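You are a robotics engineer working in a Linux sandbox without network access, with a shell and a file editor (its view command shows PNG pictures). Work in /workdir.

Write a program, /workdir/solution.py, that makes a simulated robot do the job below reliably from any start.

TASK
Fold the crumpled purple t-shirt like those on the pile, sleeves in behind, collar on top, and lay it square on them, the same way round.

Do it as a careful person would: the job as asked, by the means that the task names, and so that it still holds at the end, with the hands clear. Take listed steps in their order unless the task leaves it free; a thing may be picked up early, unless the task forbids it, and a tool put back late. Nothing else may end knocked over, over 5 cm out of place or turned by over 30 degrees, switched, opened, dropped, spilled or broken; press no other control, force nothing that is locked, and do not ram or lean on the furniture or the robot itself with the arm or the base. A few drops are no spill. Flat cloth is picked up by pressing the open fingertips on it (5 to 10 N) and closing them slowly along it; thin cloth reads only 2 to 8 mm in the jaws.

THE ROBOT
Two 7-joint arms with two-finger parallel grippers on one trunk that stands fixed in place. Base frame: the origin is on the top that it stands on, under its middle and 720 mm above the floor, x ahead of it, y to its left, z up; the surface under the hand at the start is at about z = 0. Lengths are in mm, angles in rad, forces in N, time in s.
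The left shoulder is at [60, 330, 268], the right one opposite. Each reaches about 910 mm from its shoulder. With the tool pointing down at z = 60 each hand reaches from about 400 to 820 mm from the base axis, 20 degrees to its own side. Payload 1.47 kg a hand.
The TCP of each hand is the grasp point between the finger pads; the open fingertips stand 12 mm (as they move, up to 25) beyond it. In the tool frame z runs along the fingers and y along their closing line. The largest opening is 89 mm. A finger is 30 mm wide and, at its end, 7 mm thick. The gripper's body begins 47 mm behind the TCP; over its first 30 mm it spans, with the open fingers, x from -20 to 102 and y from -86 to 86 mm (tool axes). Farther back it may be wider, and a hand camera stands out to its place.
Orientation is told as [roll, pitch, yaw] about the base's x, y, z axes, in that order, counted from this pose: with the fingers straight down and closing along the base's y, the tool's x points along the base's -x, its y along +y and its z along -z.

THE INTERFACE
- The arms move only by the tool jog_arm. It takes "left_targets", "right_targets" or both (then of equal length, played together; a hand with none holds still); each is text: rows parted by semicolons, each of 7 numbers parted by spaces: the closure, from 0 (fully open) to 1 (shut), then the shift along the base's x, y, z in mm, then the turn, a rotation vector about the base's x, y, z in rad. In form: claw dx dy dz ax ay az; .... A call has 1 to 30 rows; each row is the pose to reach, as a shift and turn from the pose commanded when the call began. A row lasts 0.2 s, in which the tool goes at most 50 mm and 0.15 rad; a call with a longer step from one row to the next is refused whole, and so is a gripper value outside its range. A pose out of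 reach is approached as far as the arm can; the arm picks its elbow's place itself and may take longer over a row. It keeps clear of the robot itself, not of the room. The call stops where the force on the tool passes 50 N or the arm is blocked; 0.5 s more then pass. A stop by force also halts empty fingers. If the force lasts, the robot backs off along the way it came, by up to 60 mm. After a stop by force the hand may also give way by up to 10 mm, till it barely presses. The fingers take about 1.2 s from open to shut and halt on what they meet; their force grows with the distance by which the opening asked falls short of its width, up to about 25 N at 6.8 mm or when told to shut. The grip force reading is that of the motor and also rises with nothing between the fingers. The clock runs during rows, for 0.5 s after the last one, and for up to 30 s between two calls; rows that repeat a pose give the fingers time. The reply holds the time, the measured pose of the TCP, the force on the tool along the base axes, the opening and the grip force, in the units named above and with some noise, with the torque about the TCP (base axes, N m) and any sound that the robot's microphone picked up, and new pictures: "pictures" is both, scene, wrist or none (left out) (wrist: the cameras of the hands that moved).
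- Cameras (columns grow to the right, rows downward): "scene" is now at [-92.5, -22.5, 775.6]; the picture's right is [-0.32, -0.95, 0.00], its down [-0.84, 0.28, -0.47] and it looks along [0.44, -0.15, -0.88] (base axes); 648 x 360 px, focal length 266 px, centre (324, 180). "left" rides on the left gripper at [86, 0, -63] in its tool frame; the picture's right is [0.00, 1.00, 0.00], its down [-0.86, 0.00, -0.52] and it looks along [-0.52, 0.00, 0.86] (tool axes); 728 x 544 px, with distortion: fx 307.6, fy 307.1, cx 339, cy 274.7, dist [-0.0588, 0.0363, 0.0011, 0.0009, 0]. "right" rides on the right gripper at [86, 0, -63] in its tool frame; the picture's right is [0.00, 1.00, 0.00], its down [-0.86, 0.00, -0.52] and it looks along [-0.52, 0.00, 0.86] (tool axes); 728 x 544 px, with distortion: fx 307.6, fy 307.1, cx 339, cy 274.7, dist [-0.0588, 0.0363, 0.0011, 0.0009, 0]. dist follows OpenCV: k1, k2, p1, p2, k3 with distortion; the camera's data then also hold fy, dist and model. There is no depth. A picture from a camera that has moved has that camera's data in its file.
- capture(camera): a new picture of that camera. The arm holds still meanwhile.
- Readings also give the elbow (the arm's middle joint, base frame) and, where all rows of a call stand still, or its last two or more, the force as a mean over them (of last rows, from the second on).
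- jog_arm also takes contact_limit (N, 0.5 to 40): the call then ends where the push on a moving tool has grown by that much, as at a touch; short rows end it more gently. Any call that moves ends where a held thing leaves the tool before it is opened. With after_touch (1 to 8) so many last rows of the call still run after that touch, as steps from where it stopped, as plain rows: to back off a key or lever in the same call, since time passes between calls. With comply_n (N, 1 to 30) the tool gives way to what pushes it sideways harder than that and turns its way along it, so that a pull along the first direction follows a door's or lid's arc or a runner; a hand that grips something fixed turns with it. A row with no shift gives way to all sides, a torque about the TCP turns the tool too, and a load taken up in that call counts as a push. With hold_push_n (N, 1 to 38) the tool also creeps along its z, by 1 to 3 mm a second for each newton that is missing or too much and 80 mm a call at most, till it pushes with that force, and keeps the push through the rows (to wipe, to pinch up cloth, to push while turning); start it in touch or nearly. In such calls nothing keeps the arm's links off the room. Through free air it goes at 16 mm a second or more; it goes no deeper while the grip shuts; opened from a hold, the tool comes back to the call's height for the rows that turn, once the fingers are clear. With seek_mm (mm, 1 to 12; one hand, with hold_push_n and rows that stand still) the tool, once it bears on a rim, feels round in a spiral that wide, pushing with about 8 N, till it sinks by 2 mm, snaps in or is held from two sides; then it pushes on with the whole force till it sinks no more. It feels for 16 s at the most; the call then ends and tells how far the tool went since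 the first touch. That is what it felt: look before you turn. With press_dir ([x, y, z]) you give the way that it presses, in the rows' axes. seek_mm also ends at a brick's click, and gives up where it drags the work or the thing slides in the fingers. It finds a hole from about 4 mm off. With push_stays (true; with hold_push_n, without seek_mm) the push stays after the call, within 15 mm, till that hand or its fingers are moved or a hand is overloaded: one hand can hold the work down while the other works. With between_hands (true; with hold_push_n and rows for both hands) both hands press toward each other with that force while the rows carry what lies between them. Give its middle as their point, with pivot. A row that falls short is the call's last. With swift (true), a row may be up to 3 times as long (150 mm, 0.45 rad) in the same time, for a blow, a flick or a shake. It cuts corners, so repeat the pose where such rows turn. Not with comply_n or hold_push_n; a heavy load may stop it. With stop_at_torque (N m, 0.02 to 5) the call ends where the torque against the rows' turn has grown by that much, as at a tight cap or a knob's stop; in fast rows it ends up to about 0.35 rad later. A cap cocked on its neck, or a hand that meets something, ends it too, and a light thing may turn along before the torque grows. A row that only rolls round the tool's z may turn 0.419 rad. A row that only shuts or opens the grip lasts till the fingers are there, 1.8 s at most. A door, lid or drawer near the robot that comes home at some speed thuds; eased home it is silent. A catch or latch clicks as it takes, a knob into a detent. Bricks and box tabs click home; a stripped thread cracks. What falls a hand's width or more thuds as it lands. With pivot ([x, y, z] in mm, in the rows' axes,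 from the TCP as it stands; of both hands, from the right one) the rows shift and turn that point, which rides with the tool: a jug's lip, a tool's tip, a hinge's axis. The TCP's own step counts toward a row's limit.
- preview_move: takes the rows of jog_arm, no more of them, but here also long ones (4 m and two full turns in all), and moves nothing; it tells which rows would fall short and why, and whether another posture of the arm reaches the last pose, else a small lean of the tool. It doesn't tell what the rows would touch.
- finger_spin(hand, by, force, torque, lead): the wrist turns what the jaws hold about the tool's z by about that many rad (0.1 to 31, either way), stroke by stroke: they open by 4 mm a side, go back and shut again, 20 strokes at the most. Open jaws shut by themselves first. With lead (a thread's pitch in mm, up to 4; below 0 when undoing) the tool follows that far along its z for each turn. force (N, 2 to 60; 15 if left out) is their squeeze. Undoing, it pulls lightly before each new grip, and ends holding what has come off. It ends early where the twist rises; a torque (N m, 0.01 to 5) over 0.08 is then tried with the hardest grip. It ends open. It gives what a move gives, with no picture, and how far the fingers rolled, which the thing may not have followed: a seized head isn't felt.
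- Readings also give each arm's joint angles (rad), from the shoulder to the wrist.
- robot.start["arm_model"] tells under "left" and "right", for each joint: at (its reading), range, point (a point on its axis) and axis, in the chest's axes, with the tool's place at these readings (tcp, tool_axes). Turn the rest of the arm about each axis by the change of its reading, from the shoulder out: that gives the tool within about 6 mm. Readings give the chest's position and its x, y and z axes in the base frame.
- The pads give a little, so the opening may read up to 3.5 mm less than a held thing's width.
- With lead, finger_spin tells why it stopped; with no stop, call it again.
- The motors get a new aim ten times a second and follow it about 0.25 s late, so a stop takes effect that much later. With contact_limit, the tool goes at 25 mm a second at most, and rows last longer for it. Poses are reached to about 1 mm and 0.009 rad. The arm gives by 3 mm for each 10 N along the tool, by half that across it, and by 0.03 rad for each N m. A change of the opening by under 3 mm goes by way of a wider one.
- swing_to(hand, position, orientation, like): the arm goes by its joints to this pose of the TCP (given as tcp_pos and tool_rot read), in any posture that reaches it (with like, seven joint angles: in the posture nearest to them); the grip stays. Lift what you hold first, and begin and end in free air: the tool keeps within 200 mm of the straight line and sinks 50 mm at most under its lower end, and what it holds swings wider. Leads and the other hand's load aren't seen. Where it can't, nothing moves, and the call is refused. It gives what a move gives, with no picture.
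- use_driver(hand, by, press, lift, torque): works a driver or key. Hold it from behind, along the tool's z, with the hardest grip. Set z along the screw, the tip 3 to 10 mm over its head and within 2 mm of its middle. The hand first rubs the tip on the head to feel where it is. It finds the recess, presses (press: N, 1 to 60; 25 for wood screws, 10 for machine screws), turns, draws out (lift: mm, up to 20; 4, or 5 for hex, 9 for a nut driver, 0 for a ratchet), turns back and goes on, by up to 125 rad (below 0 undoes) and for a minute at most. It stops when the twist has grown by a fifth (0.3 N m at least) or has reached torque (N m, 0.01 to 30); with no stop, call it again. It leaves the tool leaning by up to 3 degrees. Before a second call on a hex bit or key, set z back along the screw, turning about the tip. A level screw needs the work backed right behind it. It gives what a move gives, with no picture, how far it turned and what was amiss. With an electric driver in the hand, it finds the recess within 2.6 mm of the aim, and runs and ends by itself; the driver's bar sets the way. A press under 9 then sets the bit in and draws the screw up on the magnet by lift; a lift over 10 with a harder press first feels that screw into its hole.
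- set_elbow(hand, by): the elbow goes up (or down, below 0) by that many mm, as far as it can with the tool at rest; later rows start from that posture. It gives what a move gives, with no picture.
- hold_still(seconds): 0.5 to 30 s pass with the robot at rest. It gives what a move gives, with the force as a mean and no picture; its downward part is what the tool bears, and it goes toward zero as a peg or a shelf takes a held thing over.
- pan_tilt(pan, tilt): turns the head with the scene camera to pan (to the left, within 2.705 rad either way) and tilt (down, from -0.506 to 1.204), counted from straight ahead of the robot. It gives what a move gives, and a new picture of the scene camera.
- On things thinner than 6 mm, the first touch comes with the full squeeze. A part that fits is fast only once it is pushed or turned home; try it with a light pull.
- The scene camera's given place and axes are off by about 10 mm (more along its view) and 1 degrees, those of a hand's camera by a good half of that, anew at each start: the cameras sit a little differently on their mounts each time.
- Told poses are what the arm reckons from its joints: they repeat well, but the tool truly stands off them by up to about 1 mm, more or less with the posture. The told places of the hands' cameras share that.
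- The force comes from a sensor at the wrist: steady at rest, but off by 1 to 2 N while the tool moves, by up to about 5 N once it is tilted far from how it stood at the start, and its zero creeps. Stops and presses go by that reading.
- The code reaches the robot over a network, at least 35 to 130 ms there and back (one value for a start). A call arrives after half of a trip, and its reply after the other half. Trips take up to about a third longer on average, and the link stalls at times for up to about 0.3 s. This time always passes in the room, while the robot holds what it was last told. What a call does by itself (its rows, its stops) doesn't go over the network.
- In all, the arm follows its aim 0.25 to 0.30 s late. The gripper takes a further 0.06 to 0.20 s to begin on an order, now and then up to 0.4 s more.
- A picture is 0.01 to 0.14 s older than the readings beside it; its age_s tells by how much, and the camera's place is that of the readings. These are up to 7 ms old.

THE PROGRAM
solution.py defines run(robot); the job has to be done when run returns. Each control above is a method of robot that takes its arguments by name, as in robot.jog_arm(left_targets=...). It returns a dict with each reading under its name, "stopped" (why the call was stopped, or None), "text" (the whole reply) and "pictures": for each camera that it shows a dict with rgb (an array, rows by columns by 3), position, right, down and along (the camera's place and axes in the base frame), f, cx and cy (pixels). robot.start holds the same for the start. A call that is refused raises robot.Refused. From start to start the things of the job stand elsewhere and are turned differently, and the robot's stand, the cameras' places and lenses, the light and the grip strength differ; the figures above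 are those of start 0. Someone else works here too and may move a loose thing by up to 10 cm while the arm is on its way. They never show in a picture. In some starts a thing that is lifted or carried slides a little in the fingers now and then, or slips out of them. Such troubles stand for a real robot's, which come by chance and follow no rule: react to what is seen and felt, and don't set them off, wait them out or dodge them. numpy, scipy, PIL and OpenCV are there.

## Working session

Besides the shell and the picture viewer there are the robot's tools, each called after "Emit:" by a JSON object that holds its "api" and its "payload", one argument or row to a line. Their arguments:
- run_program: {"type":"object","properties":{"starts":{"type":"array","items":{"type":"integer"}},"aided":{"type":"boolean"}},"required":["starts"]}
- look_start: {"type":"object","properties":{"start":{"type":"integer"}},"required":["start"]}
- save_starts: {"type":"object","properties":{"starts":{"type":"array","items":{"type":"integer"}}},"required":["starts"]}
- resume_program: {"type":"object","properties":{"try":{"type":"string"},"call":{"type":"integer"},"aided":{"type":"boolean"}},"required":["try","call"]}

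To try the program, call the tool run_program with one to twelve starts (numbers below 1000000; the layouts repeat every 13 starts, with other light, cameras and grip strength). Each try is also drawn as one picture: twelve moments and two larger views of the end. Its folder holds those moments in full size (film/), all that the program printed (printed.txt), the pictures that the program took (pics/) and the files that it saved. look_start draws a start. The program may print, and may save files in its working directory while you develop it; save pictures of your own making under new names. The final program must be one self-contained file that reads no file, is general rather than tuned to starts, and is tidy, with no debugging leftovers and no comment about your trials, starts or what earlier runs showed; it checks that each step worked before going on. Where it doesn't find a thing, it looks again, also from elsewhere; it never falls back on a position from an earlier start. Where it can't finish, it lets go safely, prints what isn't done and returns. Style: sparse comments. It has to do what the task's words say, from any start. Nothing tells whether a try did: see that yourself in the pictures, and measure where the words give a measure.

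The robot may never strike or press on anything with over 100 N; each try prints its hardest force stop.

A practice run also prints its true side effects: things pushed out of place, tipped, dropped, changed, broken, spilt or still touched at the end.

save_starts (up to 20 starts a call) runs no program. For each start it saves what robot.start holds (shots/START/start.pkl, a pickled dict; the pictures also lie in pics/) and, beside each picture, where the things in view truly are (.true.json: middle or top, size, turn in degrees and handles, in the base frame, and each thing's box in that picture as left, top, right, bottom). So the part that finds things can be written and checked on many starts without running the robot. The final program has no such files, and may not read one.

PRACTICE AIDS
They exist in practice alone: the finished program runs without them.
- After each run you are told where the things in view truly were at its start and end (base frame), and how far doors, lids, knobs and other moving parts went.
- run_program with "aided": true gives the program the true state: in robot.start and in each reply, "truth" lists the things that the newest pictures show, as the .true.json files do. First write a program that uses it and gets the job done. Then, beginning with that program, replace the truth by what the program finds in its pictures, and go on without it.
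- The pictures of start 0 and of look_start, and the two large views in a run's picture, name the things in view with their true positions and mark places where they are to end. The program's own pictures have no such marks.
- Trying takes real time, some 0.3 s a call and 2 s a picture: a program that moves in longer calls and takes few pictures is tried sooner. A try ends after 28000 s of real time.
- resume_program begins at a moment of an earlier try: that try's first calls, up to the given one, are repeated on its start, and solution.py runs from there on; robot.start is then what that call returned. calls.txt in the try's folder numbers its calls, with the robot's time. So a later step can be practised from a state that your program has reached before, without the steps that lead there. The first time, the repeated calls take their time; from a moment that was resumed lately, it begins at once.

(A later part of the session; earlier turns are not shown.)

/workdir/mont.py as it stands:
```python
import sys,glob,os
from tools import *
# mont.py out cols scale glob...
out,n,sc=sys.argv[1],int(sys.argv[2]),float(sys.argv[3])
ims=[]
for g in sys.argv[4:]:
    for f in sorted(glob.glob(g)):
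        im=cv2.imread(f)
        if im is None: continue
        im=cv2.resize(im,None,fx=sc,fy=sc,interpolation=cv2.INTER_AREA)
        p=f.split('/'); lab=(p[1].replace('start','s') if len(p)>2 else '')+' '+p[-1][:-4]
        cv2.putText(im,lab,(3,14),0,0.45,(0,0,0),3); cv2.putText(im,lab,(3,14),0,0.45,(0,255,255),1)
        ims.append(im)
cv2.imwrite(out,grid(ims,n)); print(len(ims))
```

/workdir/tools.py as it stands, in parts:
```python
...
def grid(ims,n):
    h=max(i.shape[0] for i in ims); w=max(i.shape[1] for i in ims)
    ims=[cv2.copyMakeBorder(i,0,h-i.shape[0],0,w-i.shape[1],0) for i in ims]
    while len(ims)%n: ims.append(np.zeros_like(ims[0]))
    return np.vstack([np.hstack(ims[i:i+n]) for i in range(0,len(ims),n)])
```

View /workdir/v/a.png

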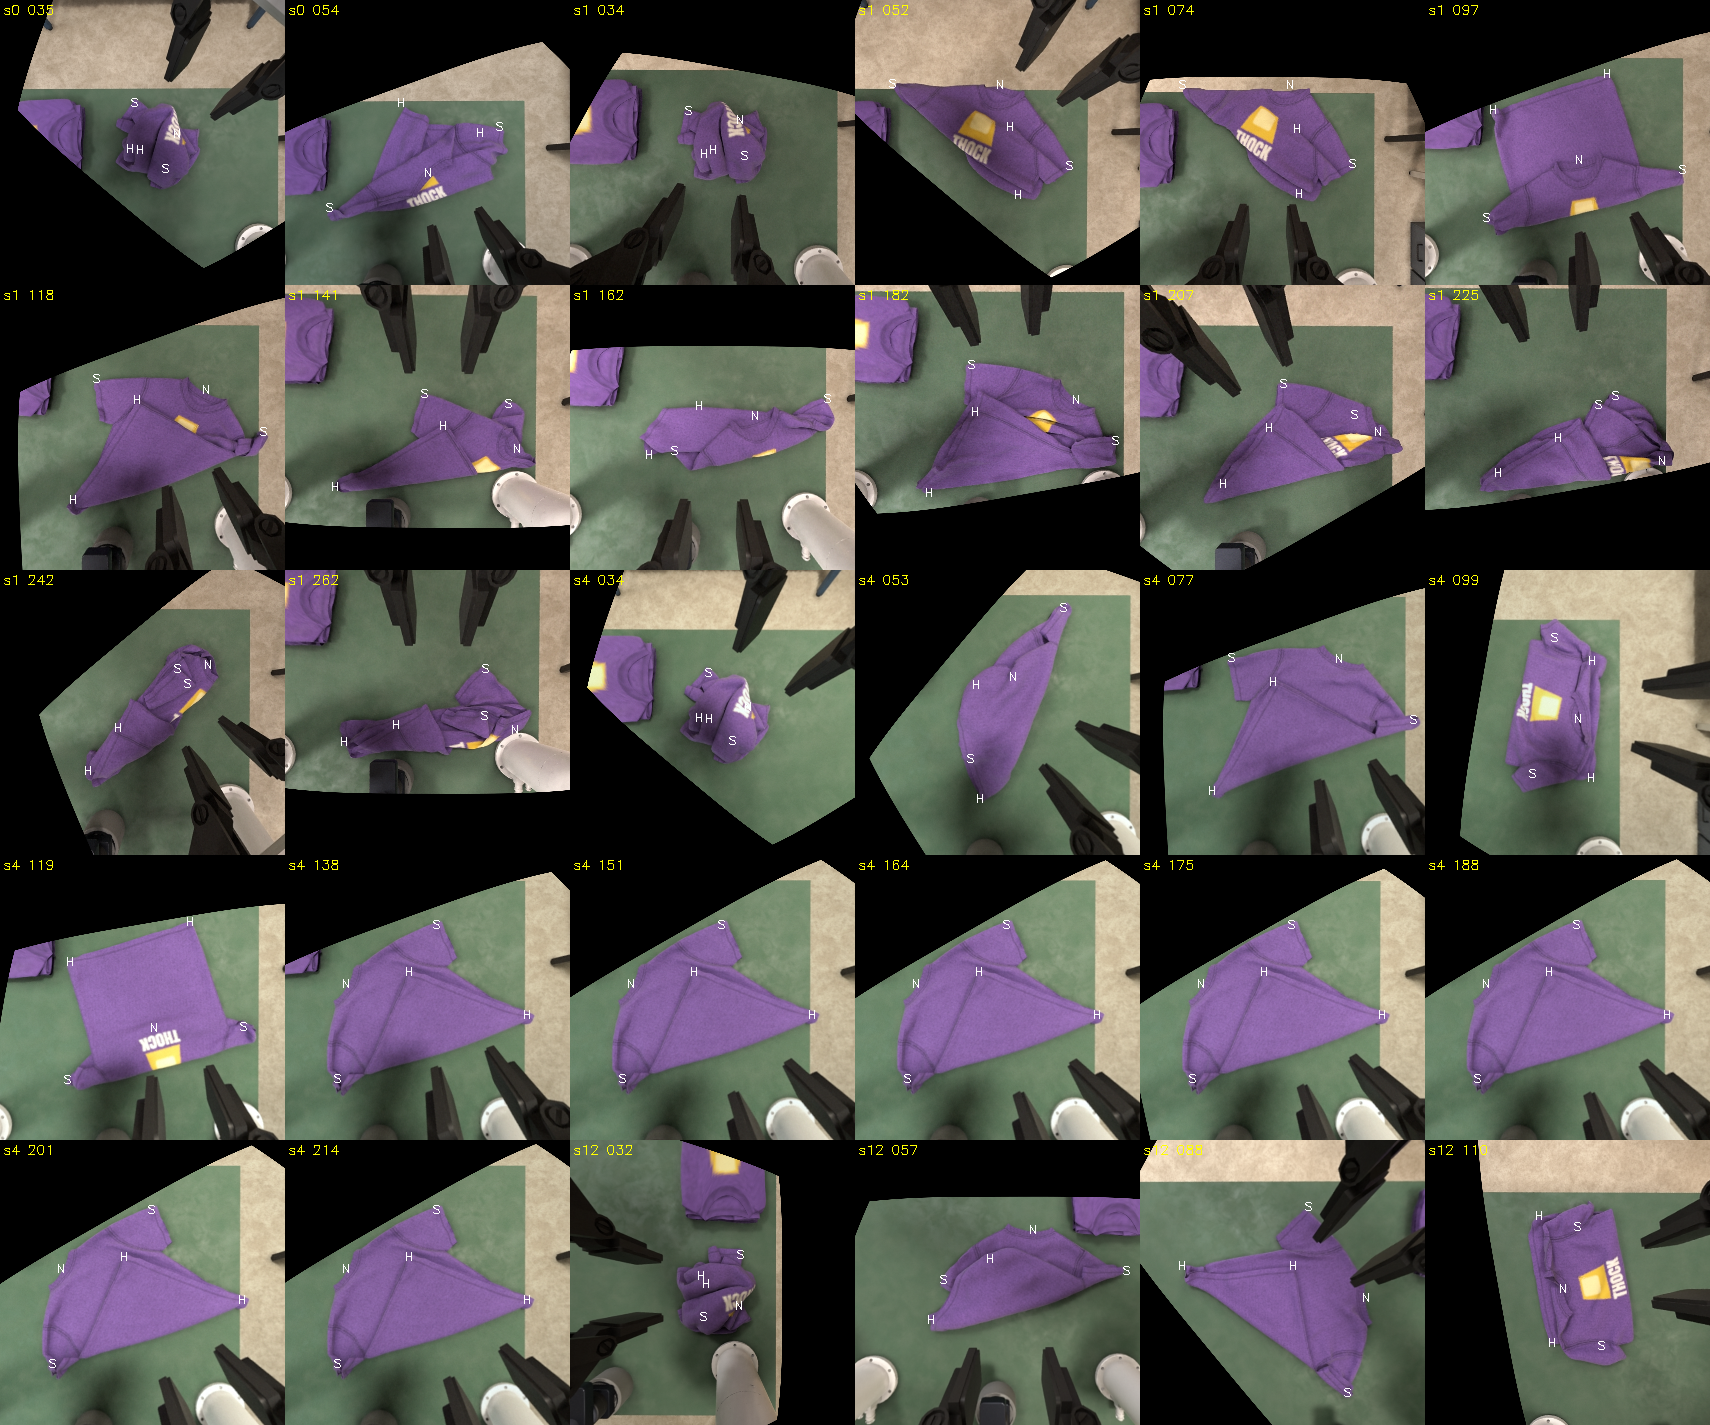

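View /workdir/v/b.png

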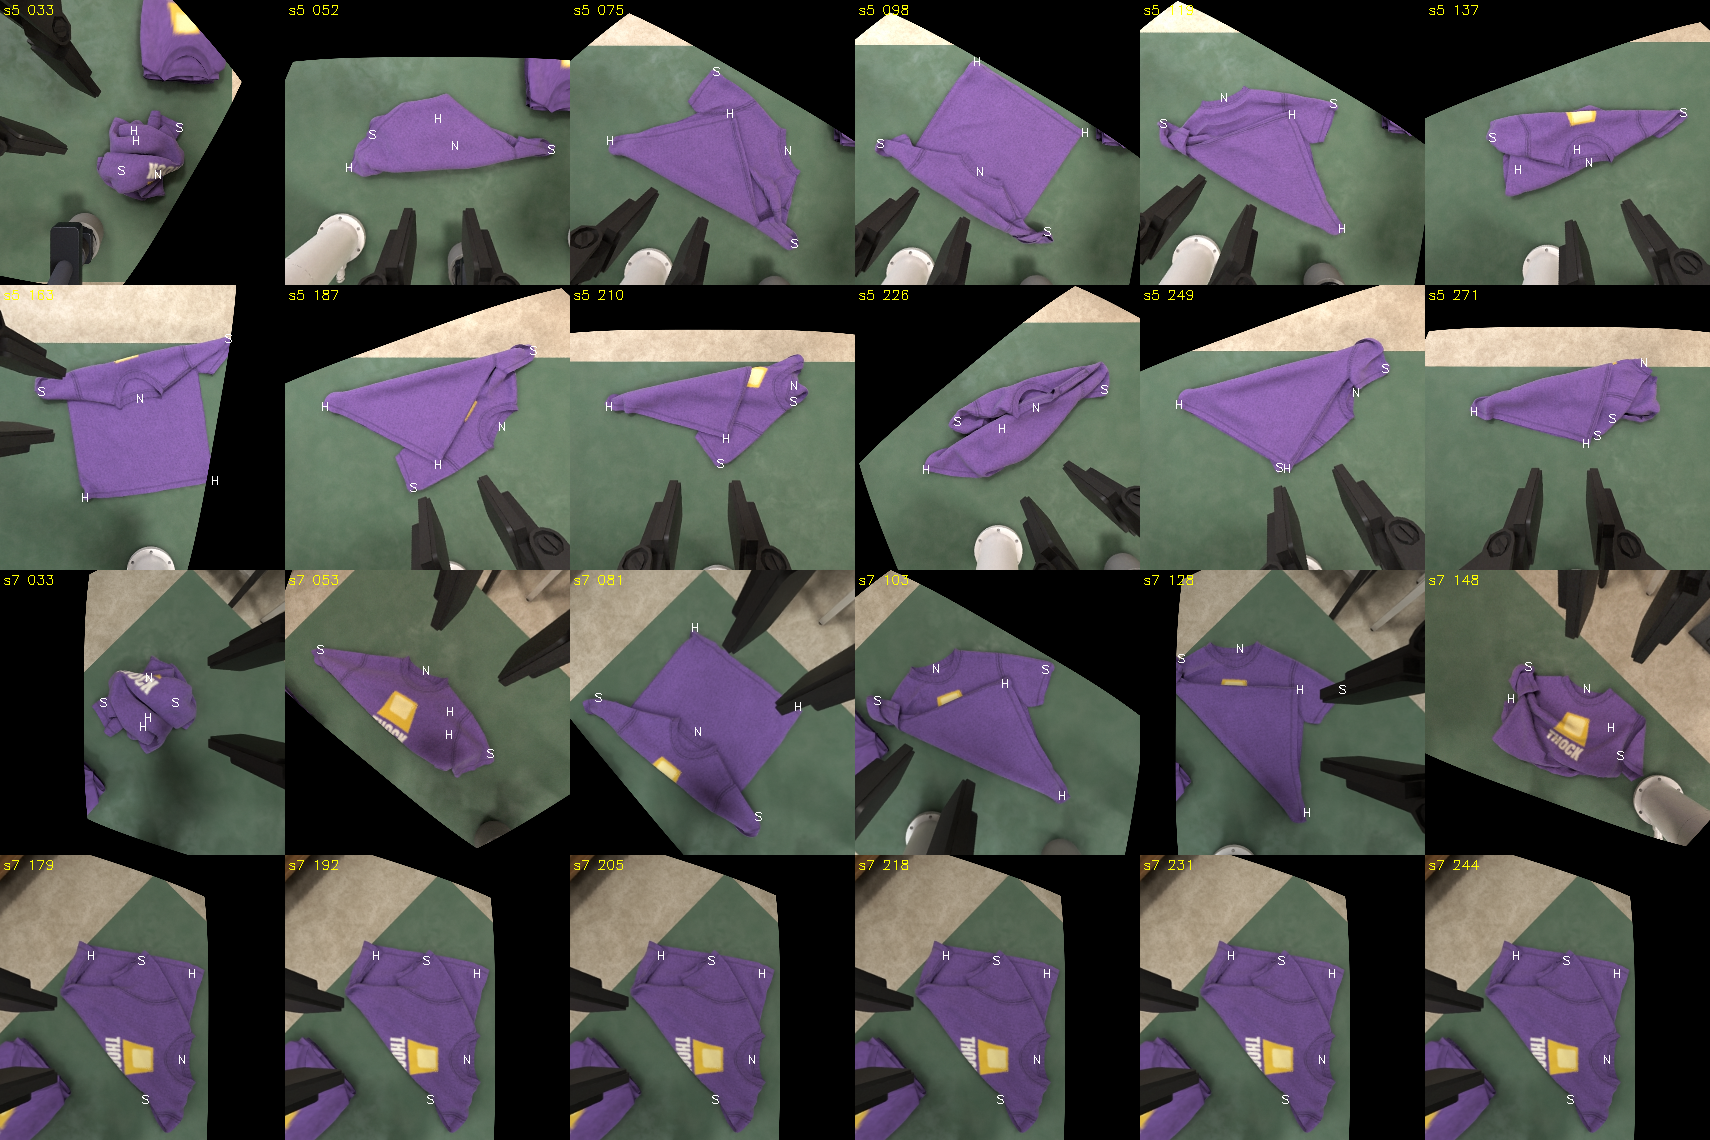

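```bash
cd /workdir && ls runs/015_start12/pics/*.png | tail -14 | xargs -n1 basename | tr '\n' ' '; echo; ls runs/015_start4/pics/*.png | tail -14 | xargs -n1 basename | tr '\n' ' '; grep -v 'truth\|taken' runs/015_start4/log.txt | tail -32 | cut -c1-200
```

```text
083_left.png 088_right.png 094_left.png 099_left.png 099_right.png 110_left.png 116_right.png 126_right.png 131_left.png 145_right.png 156_right.png 158_right.png 160_right.png 162_right.png 
188_right.png 199_right.png 201_right.png 212_right.png 214_right.png 225_right.png 227_right.png 235_left.png 239_left.png 239_right.png 248_right.png 253_left.png 257_left.png 270_left.png #193 jog_arm real 45 t=402.6 L [471.8, -29.5, 494.3] g3.3 F[0.1, -0.8, -0.4] q3=-0.07 q7=1.94 R [387.6, -299.8, 496.3] g2.7 F[0.0, -0.3, -0.4] q3=-0.73 q7=-0.65 
#194 jog_arm real 19 t=405.3 L [334.4, 12.4, 270.2] g3.3 F[0.1, 0.3, 0.2] q3=0.02 q7=2.09 R [246.0, -247.6, 269.8] g2.7 F[-0.1, -0.2, 0.0] q3=-0.50 q7=-0.26 
hems [(np.float64(-0.03392367858619635), np.float64(-26.000420712510095))]
#195 jog_arm real 20 t=409.1 L [488.7, -39.0, 37.4] g3.3 F[0.1, 0.6, 0.2] q3=-0.07 q7=1.79 R [389.8, -298.1, 37.4] g2.7 F[-0.1, 0.3, 0.7] q3=-1.82 q7=-0.74 
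#196 jog_arm real 7 t=410.5 L [488.5, -38.8, 37.2] g31.2 F[0.0, 0.3, 0.3] q3=-0.07 q7=1.79 R [389.4, -297.9, 38.2] g30.9 F[0.1, 0.0, 0.1] q3=-1.81 q7=-0.74 
#197 jog_arm real 8 t=412.1 L [486.7, -37.2, 193.4] g31.2 F[0.0, 0.3, -0.2] q3=-0.08 q7=1.82 R [389.3, -297.5, 193.2] g30.9 F[0.1, -0.4, 0.3] q3=-1.24 q7=-0.76 
#198 swing_to real 4 t=414.7 L [483.1, 249.7, 275.1] g31.2 F[0.4, 0.3, 0.1] q3=-0.08 q7=0.81 R [389.8, -297.6, 193.4] g30.9 F[0.4, -0.4, 0.5] q3=-1.24 q7=-0.76 
#199 swing_to real 1 t=416.7 L [340.2, 430.0, 355.1] g31.2 F[0.5, 0.4, 0.6] q3=-0.01 q7=-0.33 R [389.8, -297.6, 193.4] g30.9 F[0.3, -0.1, 0.4] q3=-1.24 q7=-0.76 
#200 swing_to real 1 t=418.9 L [340.1, 429.8, 355.3] g31.2 F[0.4, -0.1, 0.3] q3=-0.01 q7=-0.33 R [359.8, -204.9, 271.2] g30.9 F[-0.1, -0.4, -0.2] q3=0.00 q7=-0.07 
#201 swing_to real 1 t=421.1 L [340.2, 429.7, 355.2] g31.2 F[0.6, -0.2, 0.1] q3=-0.01 q7=-0.33 R [304.8, -122.4, 347.0] g30.9 F[0.2, -1.2, -0.1] q3=-0.01 q7=1.27 
half -224.89019650749248 5.350119860495169 1.5903613579223048 -180.32759987391046 174.0463421440734 -236.3018939661168 222.3432101819196
#203 swing_to real 1 t=423.5 L [481.1, 254.6, 287.6] g31.2 F[0.4, 0.0, -0.2] q3=0.00 q7=0.23 R [304.9, -122.5, 346.9] g30.9 F[-0.4, -1.1, 0.0] q3=-0.01 q7=1.27 
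#204 swing_to real 1 t=425.2 L [481.2, 254.4, 287.7] g31.2 F[0.0, -0.2, -0.2] q3=0.00 q7=0.23 R [363.7, -275.8, 351.1] g30.9 F[-0.4, -0.8, 0.1] q3=-0.00 q7=0.41 
#205 swing_to real 1 t=426.8 L [481.3, 254.4, 287.7] g31.2 F[0.7, 0.0, -0.1] q3=0.00 q7=0.23 R [339.9, -430.8, 354.8] g30.9 F[0.3, -0.7, 0.3] q3=-0.01 q7=-0.34 
side [12.3  16.17 15.65  9.55  9.51  0.49 29.83 42.47 28.17  9.49  9.44  1.13]
#207 swing_to real 1 t=428.5 L [481.2, 254.8, 287.7] g31.2 F[0.5, 0.2, -0.1] q3=0.00 q7=0.23 R [426.4, -276.9, 194.0] g30.9 F[0.1, 0.1, 0.8] q3=0.03 q7=0.39 
#208 swing_to real 1 t=429.9 L [416.2, 3.7, 240.1] g31.2 F[0.3, -0.4, 0.1] q3=0.04 q7=0.73 R [426.2, -277.5, 194.0] g30.9 F[0.5, -0.3, 0.2] q3=0.03 q7=0.38 
#209 swing_to real 2 t=432.1 L [205.2, -190.6, 194.2] g31.2 F[0.2, -0.3, 0.1] q3=0.04 q7=1.21 R [426.3, -277.1, 194.1] g30.9 F[0.5, -0.1, 0.5] q3=0.03 q7=0.39 
#211 jog_arm real 11 t=434.7 L [235.6, -204.4, 29.3] g53.1 F[0.4, -0.5, 0.7] q3=-0.03 q7=1.32 R [394.1, -265.1, 29.8] g54.0 F[0.4, 0.5, 2.1] q3=0.07 q7=0.36 
#212 jog_arm real 30 t=437.5 L [236.6, -206.5, 30.3] g7.5 F[0.6, 1.2, 6.2] q3=-0.03 q7=1.32 R [394.9, -264.6, 31.5] g6.9 F[0.5, 0.0, 7.4] q3=0.06 q7=0.36 
#213 jog_arm real 72 t=444.0 L [466.6, 357.3, 460.8] g6.9 F[0.8, -1.1, -0.6] q3=-1.09 q7=-1.43 R [461.3, 180.9, 459.2] g6.3 F[-0.7, 0.5, -0.1] q3=0.48 q7=2.43 
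#214 jog_arm real 8 t=444.8 L [466.7, 357.2, 460.9] g6.9 F[0.6, -1.4, -0.4] q3=-1.09 q7=-1.43 R [461.4, 181.0, 459.0] g6.3 F[-0.8, 0.6, 0.1] q3=0.48 q7=2.44 
#215 jog_arm real 65 t=450.7 L [418.9, 355.6, 81.1] g6.9 F[0.7, -0.8, 0.2] q3=-1.50 q7=-1.52 R [418.5, 186.0, 81.8] g6.3 F[-0.5, -0.1, 0.2] q3=0.34 q7=2.48 
#216 jog_arm real 11 t=452.1 L [418.9, 355.5, 81.0] g30.9 F[0.4, -0.6, 0.2] q3=-1.50 q7=-1.52 R [418.7, 186.0, 81.9] g31.5 F[-0.4, -0.5, 0.1] q3=0.34 q7=2.48 
#217 jog_arm real 10 t=453.4 L [418.7, 355.2, 194.2] g30.9 F[0.5, -0.6, 0.0] q3=-1.06 q7=-1.43 R [418.6, 186.2, 193.7] g31.5 F[-0.5, -0.3, -0.3] q3=0.40 q7=2.49 
#218 swing_to real 3 t=455.4 L [419.0, 355.2, 193.9] g30.9 F[0.0, -0.5, -0.5] q3=-1.07 q7=-1.43 R [509.3, -69.8, 248.5] g31.5 F[-0.2, 0.1, 0.3] q3=0.03 q7=1.42 
#219 swing_to real 1 t=457.1 L [419.0, 355.3, 193.9] g30.9 F[0.5, -0.4, -0.4] q3=-1.07 q7=-1.43 R [467.1, -293.6, 302.0] g31.5 F[-0.2, -0.6, 0.4] q3=0.00 q7=0.53 
#220 swing_to real 1 t=458.9 L [418.9, 355.3, 193.9] g30.9 F[0.4, -0.3, -0.3] q3=-1.07 q7=-1.43 R [339.5, -430.3, 355.2] g31.5 F[-0.3, -0.5, 0.2] q3=-0.01 q7=-0.34 
#221 swing_to real 2 t=461.5 L [480.5, 255.6, 287.5] g30.9 F[0.6, -0.3, 0.1] q3=0.00 q7=0.23 R [340.0, -430.0, 355.1] g31.5 F[-0.5, -0.6, 0.2] q3=-0.01 q7=-0.33 
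inspect [-102.75 -126.21] [141.04 133.73] [(array([ 61.43, -31.28]), np.float64(-0.07858558972676599))]
#223 swing_to real 1 t=463.0 L [340.0, 430.6, 355.4] g30.9 F[0.2, 0.2, 0.3] q3=-0.01 q7=-0.33 R [339.9, -429.5, 355.3] g31.5 F[-0.3, -0.5, 0.2] q3=-0.01 q7=-0.33 
cpu 31.869356657
```

```bash
cd /workdir && python mont.py v/a.png 3 0.8 runs/015_start12/pics/099_left.png runs/015_start12/pics/110_left.png runs/015_start12/pics/145_right.png runs/015_start4/pics/099_*.png runs/015_start4/pics/248_right.png runs/015_start4/pics/270_left.png
```

```text
6
```

View /workdir/v/a.png

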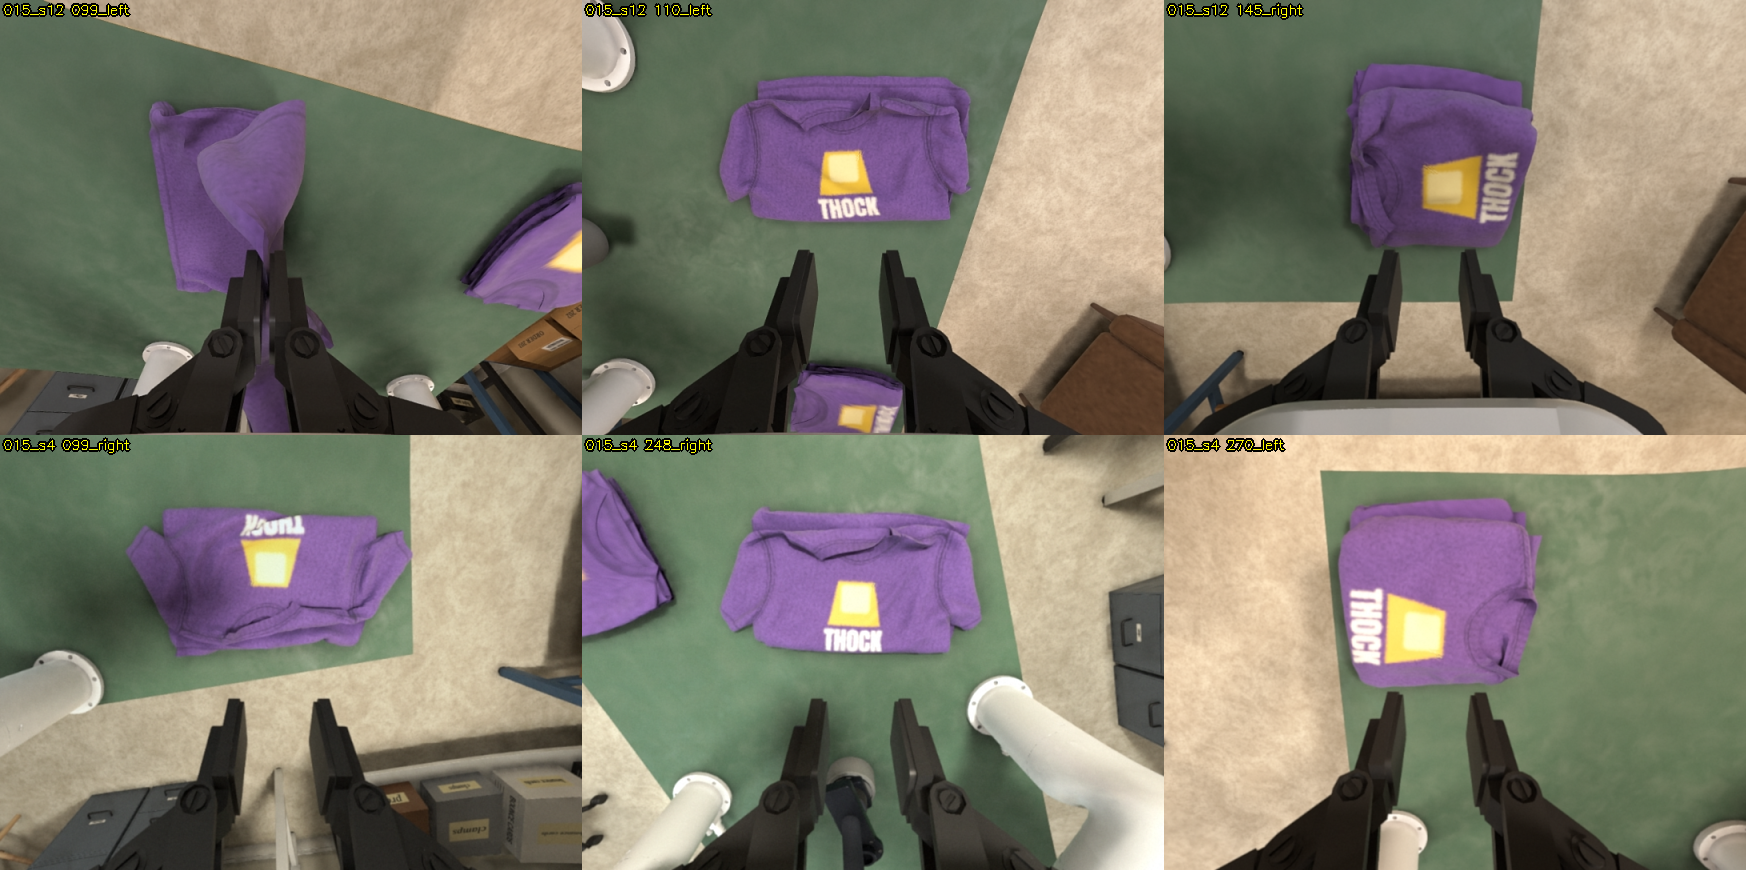

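```bash
cd /workdir && ls runs | sed 's/_start.*//' | uniq -c | tr '\n' ' '; ls dev *.py; grep -l "find_half" *.py; grep -n "runs/" $(grep -l find_half t*.py) | head
```

```text
      1 002       4 003       6 004      10 005       2 006       3 007       9 008       9 009       9 010      11 011       1 012      11 013      12 014      12 015 dry5.py
dry7.py
dry8.py
dry9.py
fake.py
mont.py
rounds.py
solution.py
t1.py
tcal.py
tcal2.py
tcal3.py
tools.py
troom.py
troom2.py
tsee.py
tv.py
world.py

dev:
e1.py
e2.py
e3.py
e4.py
e5.py
e6.py
e7.py
e8.py
kin.py
lib0.py
lib1.py
pre.py
see.py
solution.py
tcal2.py
4:    fs=[f for f in sorted(glob.glob(f'runs/014_start{k}/pics/*.png')) if 'scene' not in f][2:]
12:for f in sorted(glob.glob('runs/013_*/v_left.png'))+sorted(glob.glob('runs/011_*/a_diag_left.png'))[:4]+sorted(glob.glob('runs/011_*/b_half_left.png'))+sorted(glob.glob('runs/013_*/t0*.png'))[:5]:
```

```bash
cd /workdir && ls runs/011_start0/*.png | xargs -n1 basename | tr '\n' ' '; python - <<'E'
import glob
from tools import *
ims=[]
for d in sorted(glob.glob('runs/011_*')):
    fs=[glob.glob(d+'/'+p) for p in ('a_diag_left.png','b_half_left.png')]
    if all(fs):
        for f in fs:
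            im=cv2.imread(f[0]); im=cv2.resize(im[:420,60:660],None,fx=.66,fy=.66,interpolation=cv2.INTER_AREA); cv2.putText(im,d[5:],(3,14),0,0.45,(0,255,255),1); ims.append(im)
cv2.imwrite('v/a.png',grid(ims,4))
E
grep -n "half\|138" dev/e7.py dev/e6.py | head -20
```

```text
dev/e7.py:42:def half(b,S,Y=60,xh=280,extra=40,lead=20):
dev/e7.py:45:    release(b); v,c=view_at(b,'b_half',(xh+116,Y))
dev/e7.py:46:    return half_frame(v,c,Pose((0,0),np.pi))
dev/e7.py:99:            F,fold=half(b,148 if k%2 else 140); print('half',F.at,F.angle,fold)
dev/e6.py:15:def half(b,S,Y=60,xh=280,extra=45,lead=20):
dev/e6.py:19:    release(b); look(b,'b_half',(xh+116,Y))
dev/e6.py:69:            zfold(b,*half(b,148),2); t=b.shirt(); carry(b,max(c[0] for c in t['corners']),t['neck'][1],22)
dev/e6.py:70:        if k==1: zfold(b,*half(b,148),125)
dev/e6.py:71:        if k==2: zfold(b,*half(b,160),140)
dev/e6.py:72:        if k==3: zfold(b,*half(b,160),2,narrow=20)
dev/e6.py:73:        if k==4: zfold(b,*half(b,148,extra=60),2,lead=0,narrow=20)ls: cannot access 'runs/011_start0/*.png': No such file or directory
basename: missing operand
Try 'basename --help' for more information.
```

View /workdir/v/a.png

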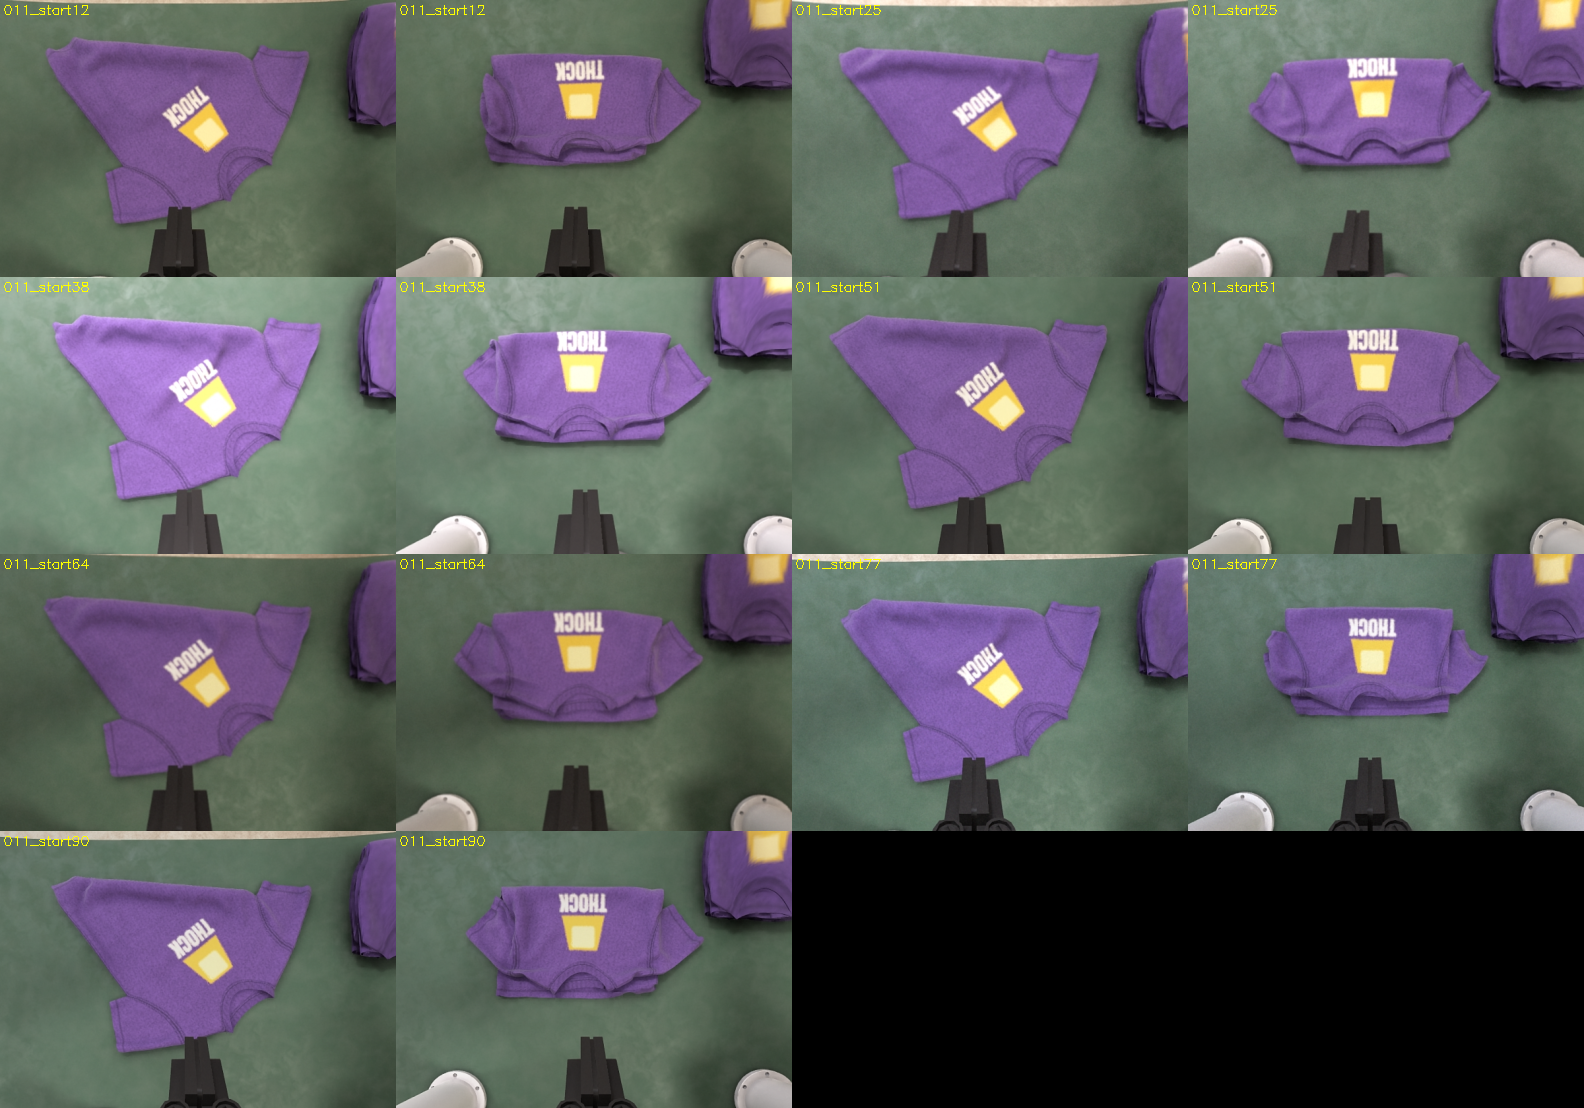

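```bash
cd /workdir && for k in 0 1 2 3 4 7 8 10 11; do echo "=== $k"; grep -v 'truth\|taken\|stops so far: [0-9]*\(, the hardest at 82 N\)\?$' runs/015_start$k/log.txt | awk '/out of reach|refused swing|refused jog|blocked|passed its|left the tool/ && !/^(a move|Not done)/{ if ($0 ~ /^#/) print "  CUR " $0; else {print "  PREV " prev; print $0}} /^#/{prev=$0}' | sed 's/ real [0-9]*//; s/F\[[^]]*\] //g; s/out of reach, approached as far as the arm can//; s/it found no way there; nothing moved//' | cut -c1-250 | head -14; done
```

```text
=== 0
  PREV #53 jog_arm t=128.3 L [78.1, 117.9, 67.6] g31.3 q3=0.32 q7=1.42 R [150.7, -391.2, 41.9] g30.7 q3=-0.35 q7=-0.57 
   >> right hand : row 1 (row 1: the arm would meet the robot's body; short by 23.0 mm and 0.0 rad)
  PREV #55 jog_arm t=130.1 L [77.9, 117.4, 93.1] g31.3 q3=0.30 q7=1.42 R [150.7, -391.2, 41.9] g30.7 q3=-0.35 q7=-0.57 
   >> right hand : row 1 (row 1: the arm would meet the robot's body; short by 25.0 mm and 0.0 rad)
=== 1
  PREV #104 jog_arm t=239.2 L [83.9, 141.4, 43.0] g2.7 q3=-0.16 q7=1.66 R [166.4, -356.1, 52.1] g3.2 q3=-0.18 q7=-0.28 
   >> right hand : row 20 (row 20: the arm would meet the robot's body; short by 18.0 mm and 0.052 rad)
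  PREV #142 jog_arm t=333.5 L [71.9, 137.3, 42.9] g3.6 q3=0.44 q7=1.42 R [165.7, -360.0, 54.9] g4.1 q3=0.01 q7=-0.43 
   >> right hand : row 20 (row 20: the arm would meet the robot's body; short by 20.0 mm and 0.07 rad)
  PREV #181 jog_arm t=425.8 L [77.8, 108.9, 43.6] g4.4 q3=0.12 q7=1.56 R [166.4, -359.7, 53.2] g3.2 q3=-0.15 q7=-0.34 
   >> right hand : row 20 (row 20: the arm would meet the robot's body; short by 19.0 mm and 0.07 rad)
  PREV #213 jog_arm t=507.6 L [73.1, 118.0, 43.5] g2.0 q3=-0.01 q7=1.65 R [170.6, -320.4, 60.2] g3.6 q3=0.02 q7=-0.06 
   >> right hand : row 20 (row 20: the arm would meet the robot's body; short by 28.0 mm and 0.087 rad)
  PREV #234 jog_arm t=555.5 L [83.5, 128.9, 43.4] g3.2 q3=0.03 q7=1.56 R [164.7, -365.0, 48.1] g3.2 q3=-0.23 q7=-0.36 
   >> right hand : row 20 (row 20: the arm would meet the robot's body; short by 11.0 mm and 0.035 rad)
  PREV #254 jog_arm t=599.9 L [241.9, 130.4, 43.3] g2.7 q3=-0.53 q7=0.84 R [150.0, -392.0, 54.5] g3.2 q3=-0.12 q7=-0.34 
   >> right hand : row 20 (row 20: the arm would meet the robot's body; short by 21.0 mm and 0.07 rad)
  PREV #256 jog_arm t=602.6 L [243.1, 130.8, 67.8] g30.8 q3=-0.50 q7=0.85 R [150.8, -392.9, 57.8] g31.3 q3=-0.12 q7=-0.33 
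   >> right hand : row 1 (row 1: the arm would meet the robot's body; short by 20.0 mm and 0.0 rad)
=== 2
  PREV #67 jog_arm t=169.6 L [159.6, -8.3, 207.6] g2.8 q3=0.06 q7=-0.46 R [139.6, -277.4, 212.0] g3.2 q3=0.09 q7=2.21 
   >> right hand : row 4 (row 4: the arm would meet the robot's body; short by 15.0 mm and 0.07 rad)
=== 3
  PREV #77 jog_arm t=164.3 L [84.1, 259.1, 320.0] g4.1 q3=0.17 q7=1.51 R [320.8, -203.2, 316.1] g3.7 q3=-0.37 q7=0.26 
   >> left hand : row 8 (row 8: the arm would meet the robot's body; short by 15.0 mm and 0.105 rad)
  PREV #99 jog_arm t=218.5 L [81.3, 255.5, 318.4] g4.4 q3=0.15 q7=1.56 R [312.2, -210.0, 314.4] g3.7 q3=-0.57 q7=0.52 
   >> left hand : row 8 (row 8: the arm would meet the robot's body; short by 15.0 mm and 0.087 rad)
  PREV #121 jog_arm t=274.6 L [92.8, 258.2, 316.5] g3.7 q3=0.16 q7=1.42 R [323.0, -198.4, 314.4] g3.1 q3=-0.59 q7=0.48 
   >> left hand : row 8 (row 8: the arm would meet the robot's body; short by 11.0 mm and 0.07 rad)
=== 4
  PREV #113 swing_to t=266.4 L [510.3, 255.9, 274.9] g31.2 q3=-0.00 q7=-0.12 R [251.1, 135.9, 195.2] g30.9 q3=0.04 q7=1.77 
   !! refused swing_to  {'position': [542.44, -50.3, 195.0], 'orientation': [0.0, -0.01, 2.57], 'like': [0.67, 0.53, 0.0, 1.41, 0.0, 1.21, 0.1]}
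  PREV #124 swing_to t=283.2 L [512.8, 253.4, 273.3] g31.2 q3=0.02 q7=-0.13 R [255.8, 136.6, 195.1] g30.9 q3=0.01 q7=1.77 
   !! refused swing_to  {'position': [544.62, -53.87, 195.0], 'orientation': [0.0, -0.01, 2.56], 'like': [0.67, 0.54, 0.0, 1.39, 0.0, 1.22, 0.09]}
  PREV #135 swing_to t=299.0 L [513.7, 253.7, 274.1] g31.2 q3=0.02 q7=-0.12 R [256.6, 136.3, 194.8] g30.9 q3=-0.00 q7=1.76 
   !! refused swing_to  {'position': [545.62, -53.87, 195.0], 'orientation': [0.0, -0.01, 2.56], 'like': [0.67, 0.55, 0.0, 1.38, 0.0, 1.22, 0.09]}
  PREV #144 swing_to t=313.8 L [511.2, 254.5, 274.4] g31.2 q3=0.04 q7=-0.12 R [251.2, 136.1, 195.0] g30.9 q3=0.01 q7=1.76 
   !! refused swing_to  {'position': [542.44, -50.3, 195.0], 'orientation': [0.0, -0.01, 2.57], 'like': [0.67, 0.53, 0.0, 1.41, 0.0, 1.21, 0.1]}
  PREV #155 swing_to t=331.7 L [511.7, 256.9, 275.4] g31.2 q3=0.01 q7=-0.13 R [257.0, 136.1, 195.1] g30.9 q3=-0.00 q7=1.76 
   !! refused swing_to  {'position': [546.62, -53.87, 195.0], 'orientation': [0.0, -0.01, 2.56], 'like': [0.67, 0.55, 0.0, 1.38, 0.0, 1.22, 0.08]}
  PREV #166 swing_to t=349.4 L [510.7, 253.6, 274.3] g31.2 q3=0.02 q7=-0.12 R [250.8, 135.2, 195.1] g30.9 q3=0.01 q7=1.76 
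   !! refused swing_to  {'position': [542.44, -50.3, 195.0], 'orientation': [0.0, -0.01, 2.57], 'like': [0.67, 0.53, 0.0, 1.41, 0.0, 1.21, 0.1]}
  PREV #177 swing_to t=365.9 L [512.7, 253.1, 273.8] g31.2 q3=0.03 q7=-0.12 R [255.8, 135.9, 194.9] g30.9 q3=0.01 q7=1.76 
   !! refused swing_to  {'position': [544.62, -53.87, 195.0], 'orientation': [0.0, -0.01, 2.56], 'like': [0.67, 0.54, 0.0, 1.39, 0.0, 1.22, 0.09]}
=== 7
  PREV #148 swing_to t=351.0 L [672.2, 414.9, 195.2] g31.5 q3=-0.01 q7=-1.27 R [415.7, -132.5, 275.7] g30.8 q3=0.01 q7=1.07 
   !! refused swing_to  {'position': [170.4, 174.42, 195.0], 'orientation': [0.0, 0.0, 2.02], 'like': [1.36, 0.18, 0.0, 1.91, 0.0, 1.05, 2.48]}
  PREV #159 swing_to t=373.7 L [674.8, 416.3, 195.6] g31.5 q3=-0.02 q7=-1.27 R [415.7, -131.8, 275.6] g30.8 q3=0.02 q7=1.07 
   !! refused swing_to  {'position': [170.45, 174.66, 195.0], 'orientation': [0.0, 0.0, 2.02], 'like': [1.36, 0.18, 0.0, 1.91, 0.0, 1.05, 2.48]}
  PREV #170 swing_to t=396.2 L [672.1, 414.0, 195.5] g31.5 q3=-0.01 q7=-1.27 R [417.5, -131.5, 275.4] g30.8 q3=0.01 q7=1.07 
   !! refused swing_to  {'position': [170.49, 177.47, 195.0], 'orientation': [0.0, 0.0, 2.01], 'like': [1.36, 0.19, 0.0, 1.9, 0.0, 1.05, 2.49]}
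  PREV #181 swing_to t=418.1 L [672.9, 414.9, 194.9] g31.5 q3=-0.01 q7=-1.27 R [415.6, -132.4, 274.7] g30.8 q3=0.01 q7=1.07 
   !! refused swing_to  {'position': [170.43, 174.37, 195.0], 'orientation': [0.0, 0.0, 2.02], 'like': [1.36, 0.18, 0.0, 1.91, 0.0, 1.05, 2.48]}
  PREV #192 swing_to t=441.1 L [673.6, 414.7, 195.5] g31.5 q3=-0.02 q7=-1.27 R [415.9, -132.0, 275.2] g30.8 q3=0.01 q7=1.07 
   !! refused swing_to  {'position': [170.51, 175.27, 195.0], 'orientation': [0.0, 0.0, 2.01], 'like': [1.36, 0.19, 0.0, 1.91, 0.0, 1.05, 2.48]}
  PREV #203 swing_to t=463.5 L [672.0, 415.3, 195.2] g31.5 q3=-0.01 q7=-1.27 R [416.9, -132.0, 275.3] g30.8 q3=0.01 q7=1.07 
   !! refused swing_to  {'position': [170.54, 175.34, 195.0], 'orientation': [0.0, 0.0, 2.02], 'like': [1.36, 0.19, 0.0, 1.91, 0.0, 1.05, 2.48]}
  PREV #214 swing_to t=486.2 L [671.8, 413.5, 195.8] g31.5 q3=-0.03 q7=-1.27 R [416.1, -132.2, 275.1] g30.8 q3=-0.00 q7=1.07 
   !! refused swing_to  {'position': [170.55, 174.77, 195.0], 'orientation': [0.0, 0.0, 2.01], 'like': [1.36, 0.18, 0.0, 1.91, 0.0, 1.05, 2.48]}
=== 8
  PREV #46 jog_arm t=111.7 L [232.1, 130.7, 480.9] g3.6 q3=-0.31 q7=0.77 R [85.4, -317.7, 473.2] g3.1 q3=0.41 q7=0.09 
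   !! refused jog_arm row 4 steps farther than a row can; nothing moved {}
  PREV #97 jog_arm t=243.3 L [47.8, 237.4, 220.0] g3.1 q3=0.18 q7=2.03 R [278.0, 386.8, 208.5] g3.6 q3=0.52 q7=1.02 
   >> left hand : row 4 (row 4: the arm would meet the robot's body; short by 22.0 mm and 0.105 rad)
  CUR #99 jog_arm t=246.0 L [49.0, 235.2, 222.9] g31.2 q3=0.26 q7=1.95 R [277.8, 386.8, 208.4] g3.6 q3=0.52 q7=1.02 stopped in row 2 (left hand): the arm was blocked (arm near the robot's body); the commanded pose is now the measured one
  PREV #200 swing_to t=468.8 L [253.1, -80.8, 194.8] g31.2 q3=0.14 q7=1.66 R [525.0, -245.3, 274.4] g31.2 q3=0.06 q7=-0.07 
   !! refused swing_to  {'position': [551.32, 91.56, 194.97], 'orientation': [-0.01, 0.05, -2.62], 'like': [0.71, 0.6, 0.0, 1.31, 0.0, 1.18, 0.18]}
  CUR #328 jog_arm t=735.0 L [340.2, 429.8, 355.4] g30.8 q3=-0.01 q7=-0.33 R [66.6, -266.7, 571.6] g23.6 q3=0.24 q7=1.61 stopped in row 1 (right hand): the force on the tool passed its limit at 82 N (the readings are from after the stop); the command
=== 10
  CUR #130 jog_arm t=290.4 L [110.6, 248.6, 481.9] g0.8 q3=0.43 q7=0.35 R [132.2, -151.3, 484.5] g2.0 q3=0.18 q7=0.89 stopped in row 3 (left hand): the held thing left the tool; the commanded pose is now the measured one
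=== 11
  PREV #17 swing_to t=31.1 L [340.2, 429.9, 354.7] g44.1 q3=-0.01 q7=-0.34 R [119.8, 151.9, 357.7] g44.8 q3=0.11 q7=0.46 
   !! refused swing_to  {'position': [-37.18, 129.95, 293.72], 'orientation': [0.0, 0.86, -2.97], 'like': [2.16, 0.15, 0.0, 1.82, -0.77, 1.59, 2.14]}
```

```bash
cd /workdir && python rounds.py v/a.png 015 3,8,10 0 6; for k in 3 8 10; do echo == $k; grep '^search\|^why' runs/015_start$k/log.txt | head -9 | cut -c1-160; done; cat troom.py | head -30
```

```text
18
== 3
search 1.02 ground 0.19 [314. 388.] 83 [   4.46    0.   -110.  ]
search 1.04 ground 0.19 [318. 389.] 83 [   4.46    0.   -110.  ]
search 2.23 ground 1.41 [475. 173.] 27 [ 1.   -1.57 -1.57]
why 
search 2.22 ground 1.40 [477. 170.] 26 [ 1.   -1.57 -1.57]
why 
search 1.56 ground 0.09 [311. 387.] 84 [   0.46    0.   -110.  ]
search 2.21 ground 1.40 [473. 160.] 25 [ 1.   -1.57 -1.57]
why 
== 8
search 0.63 ground 0.21 [416. 336.] 72 [1.51 0.   0.  ]
search 0.18 ground 0.03 [ 402. -395.] -69 [1.51 0.   0.  ]
search 1.69 ground 1.17 [ 466. -252.] -25 [-1.   -1.57 -1.57]
search 0.20 ground 0.10 [297. 436.] 81 [-0.35  0.    0.  ]
search 0.89 ground 0.09 [99. 64.] 160 [ 1.   -1.57 -1.57]
search 1.89 ground 1.20 [ 490. -150.] -10 [ 1.   -1.57 -1.57]
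search 0.72 ground 0.14 [303.  74.] -62 [ 1.    3.14  3.14 -1.   -1.    0.    0.  ]
search 2.44 ground 0.23 [445. 341.] 41 [ 1.   -1.57 -1.57]
why 0:strain1=1.5(q7 2.0) 1:strain1=1.5(q7 2.0) 2:strain1=1.8(q7 2.0) 3:strain0=0.5(q7 -2.7) 4:strain0=0.5(q7 -2.7)
== 10
search 1.47 ground 0.04 [ 304. -335.] -86 [  1.1   0.  110. ]
search 1.19 ground 0.05 [ 307. -335.] -86 [  1.1   0.  110. ]
search 2.18 ground 1.42 [487.  68.] 6 [-1.   -1.57 -1.57]
why 
search 2.11 ground 1.39 [484.  70.] 6 [-1.   -1.57 -1.57]
why 
search 2.22 ground 1.40 [483.  71.] 5 [-1.   -1.57 -1.57]
why 
search 2.23 ground 1.41 [483.  75.] 5 [-1.   -1.57 -1.57]
import sys,numpy as np
from world import table_of,G
exec(''.join(open(f'src/{n}.py').read() for n in ('a_arm','b_see','c_plan')))
np.set_printoptions(precision=2,suppress=True,linewidth=200)
for k in map(int,sys.argv[1:]):
    table=hull_mask(table_of(k)); t=G.T[k]; home=Pose(t[:2],np.radians(t[2]+90))
    things=np.any([norm(GRID-at)<r for at,r in (((60,330),64),((60,-330),64),((0,0),52))],0)
    print('layout',k,home.local(table_of(k)).round().tolist(),home.local(np.array([[60,330],[0,0],[60,-330]])).round().tolist())
    clear=-depth_in(things); inside=depth_in(table)
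    for axis in (0,1):
        for d in range(-420,421,60):
            if d==0 and axis: continue
            pile=home.shifted(*np.eye(2)[axis]*d); pts=np.concatenate([home.shifted(*np.eye(2)[axis]*d*f)(*patch((-119,119),(106,106))) for f in(.5,1)])
            if sample(clear,pts).min()<5 or sample(inside,pts).min()<-5: continue
            room=Room(table,things,pile)
            def ground(p): return room.cost(p(*SPREAD))+awkward(p(270,0),p(-270,0))+room.drop_risk(p(0,-385),p(0,-385))+excess(p(0,-200)[...,0],150,50)
            def sh(p,m):
                a,b=p(221*m,-132),p(5*m,-304)
                return np.min([effort(BOTH,[either(g[0],a,b,0,g[1:])],room.relief) for g in GRIPS],0)
            def strain(p,way,*c):
                return effort(BOTH,spread_keys([p(200,0),p(-200,0)],p(0,0),545,p,way,*c)[3:],room.relief,False)+np.minimum(sh(p,1),3)/2+np.minimum(sh(p,-1),3)/2
            c,p,ch=search(ground,strain,TURNS[:4]); P=Pose(p.at[None],np.array([p.angle]))
            tg=pile.shifted(0,119); side=effort(BOTH,side_keys(tg,-240,0,tg,*SIDE_GRIPS.T)[3:],pinch=False).min()
            print('  ',axis,d,f'{c:.2f} ground',ground(P),'sh',sh(P,1),sh(P,-1),p.at.round(),round(np.degrees(p.angle)),'push',[round(float(min(push_cost(h,a,axis,e) for h in BOTH)),2) for a,e in((home,d),(pile,-d))],'side',round(side,2),flush=True)
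```

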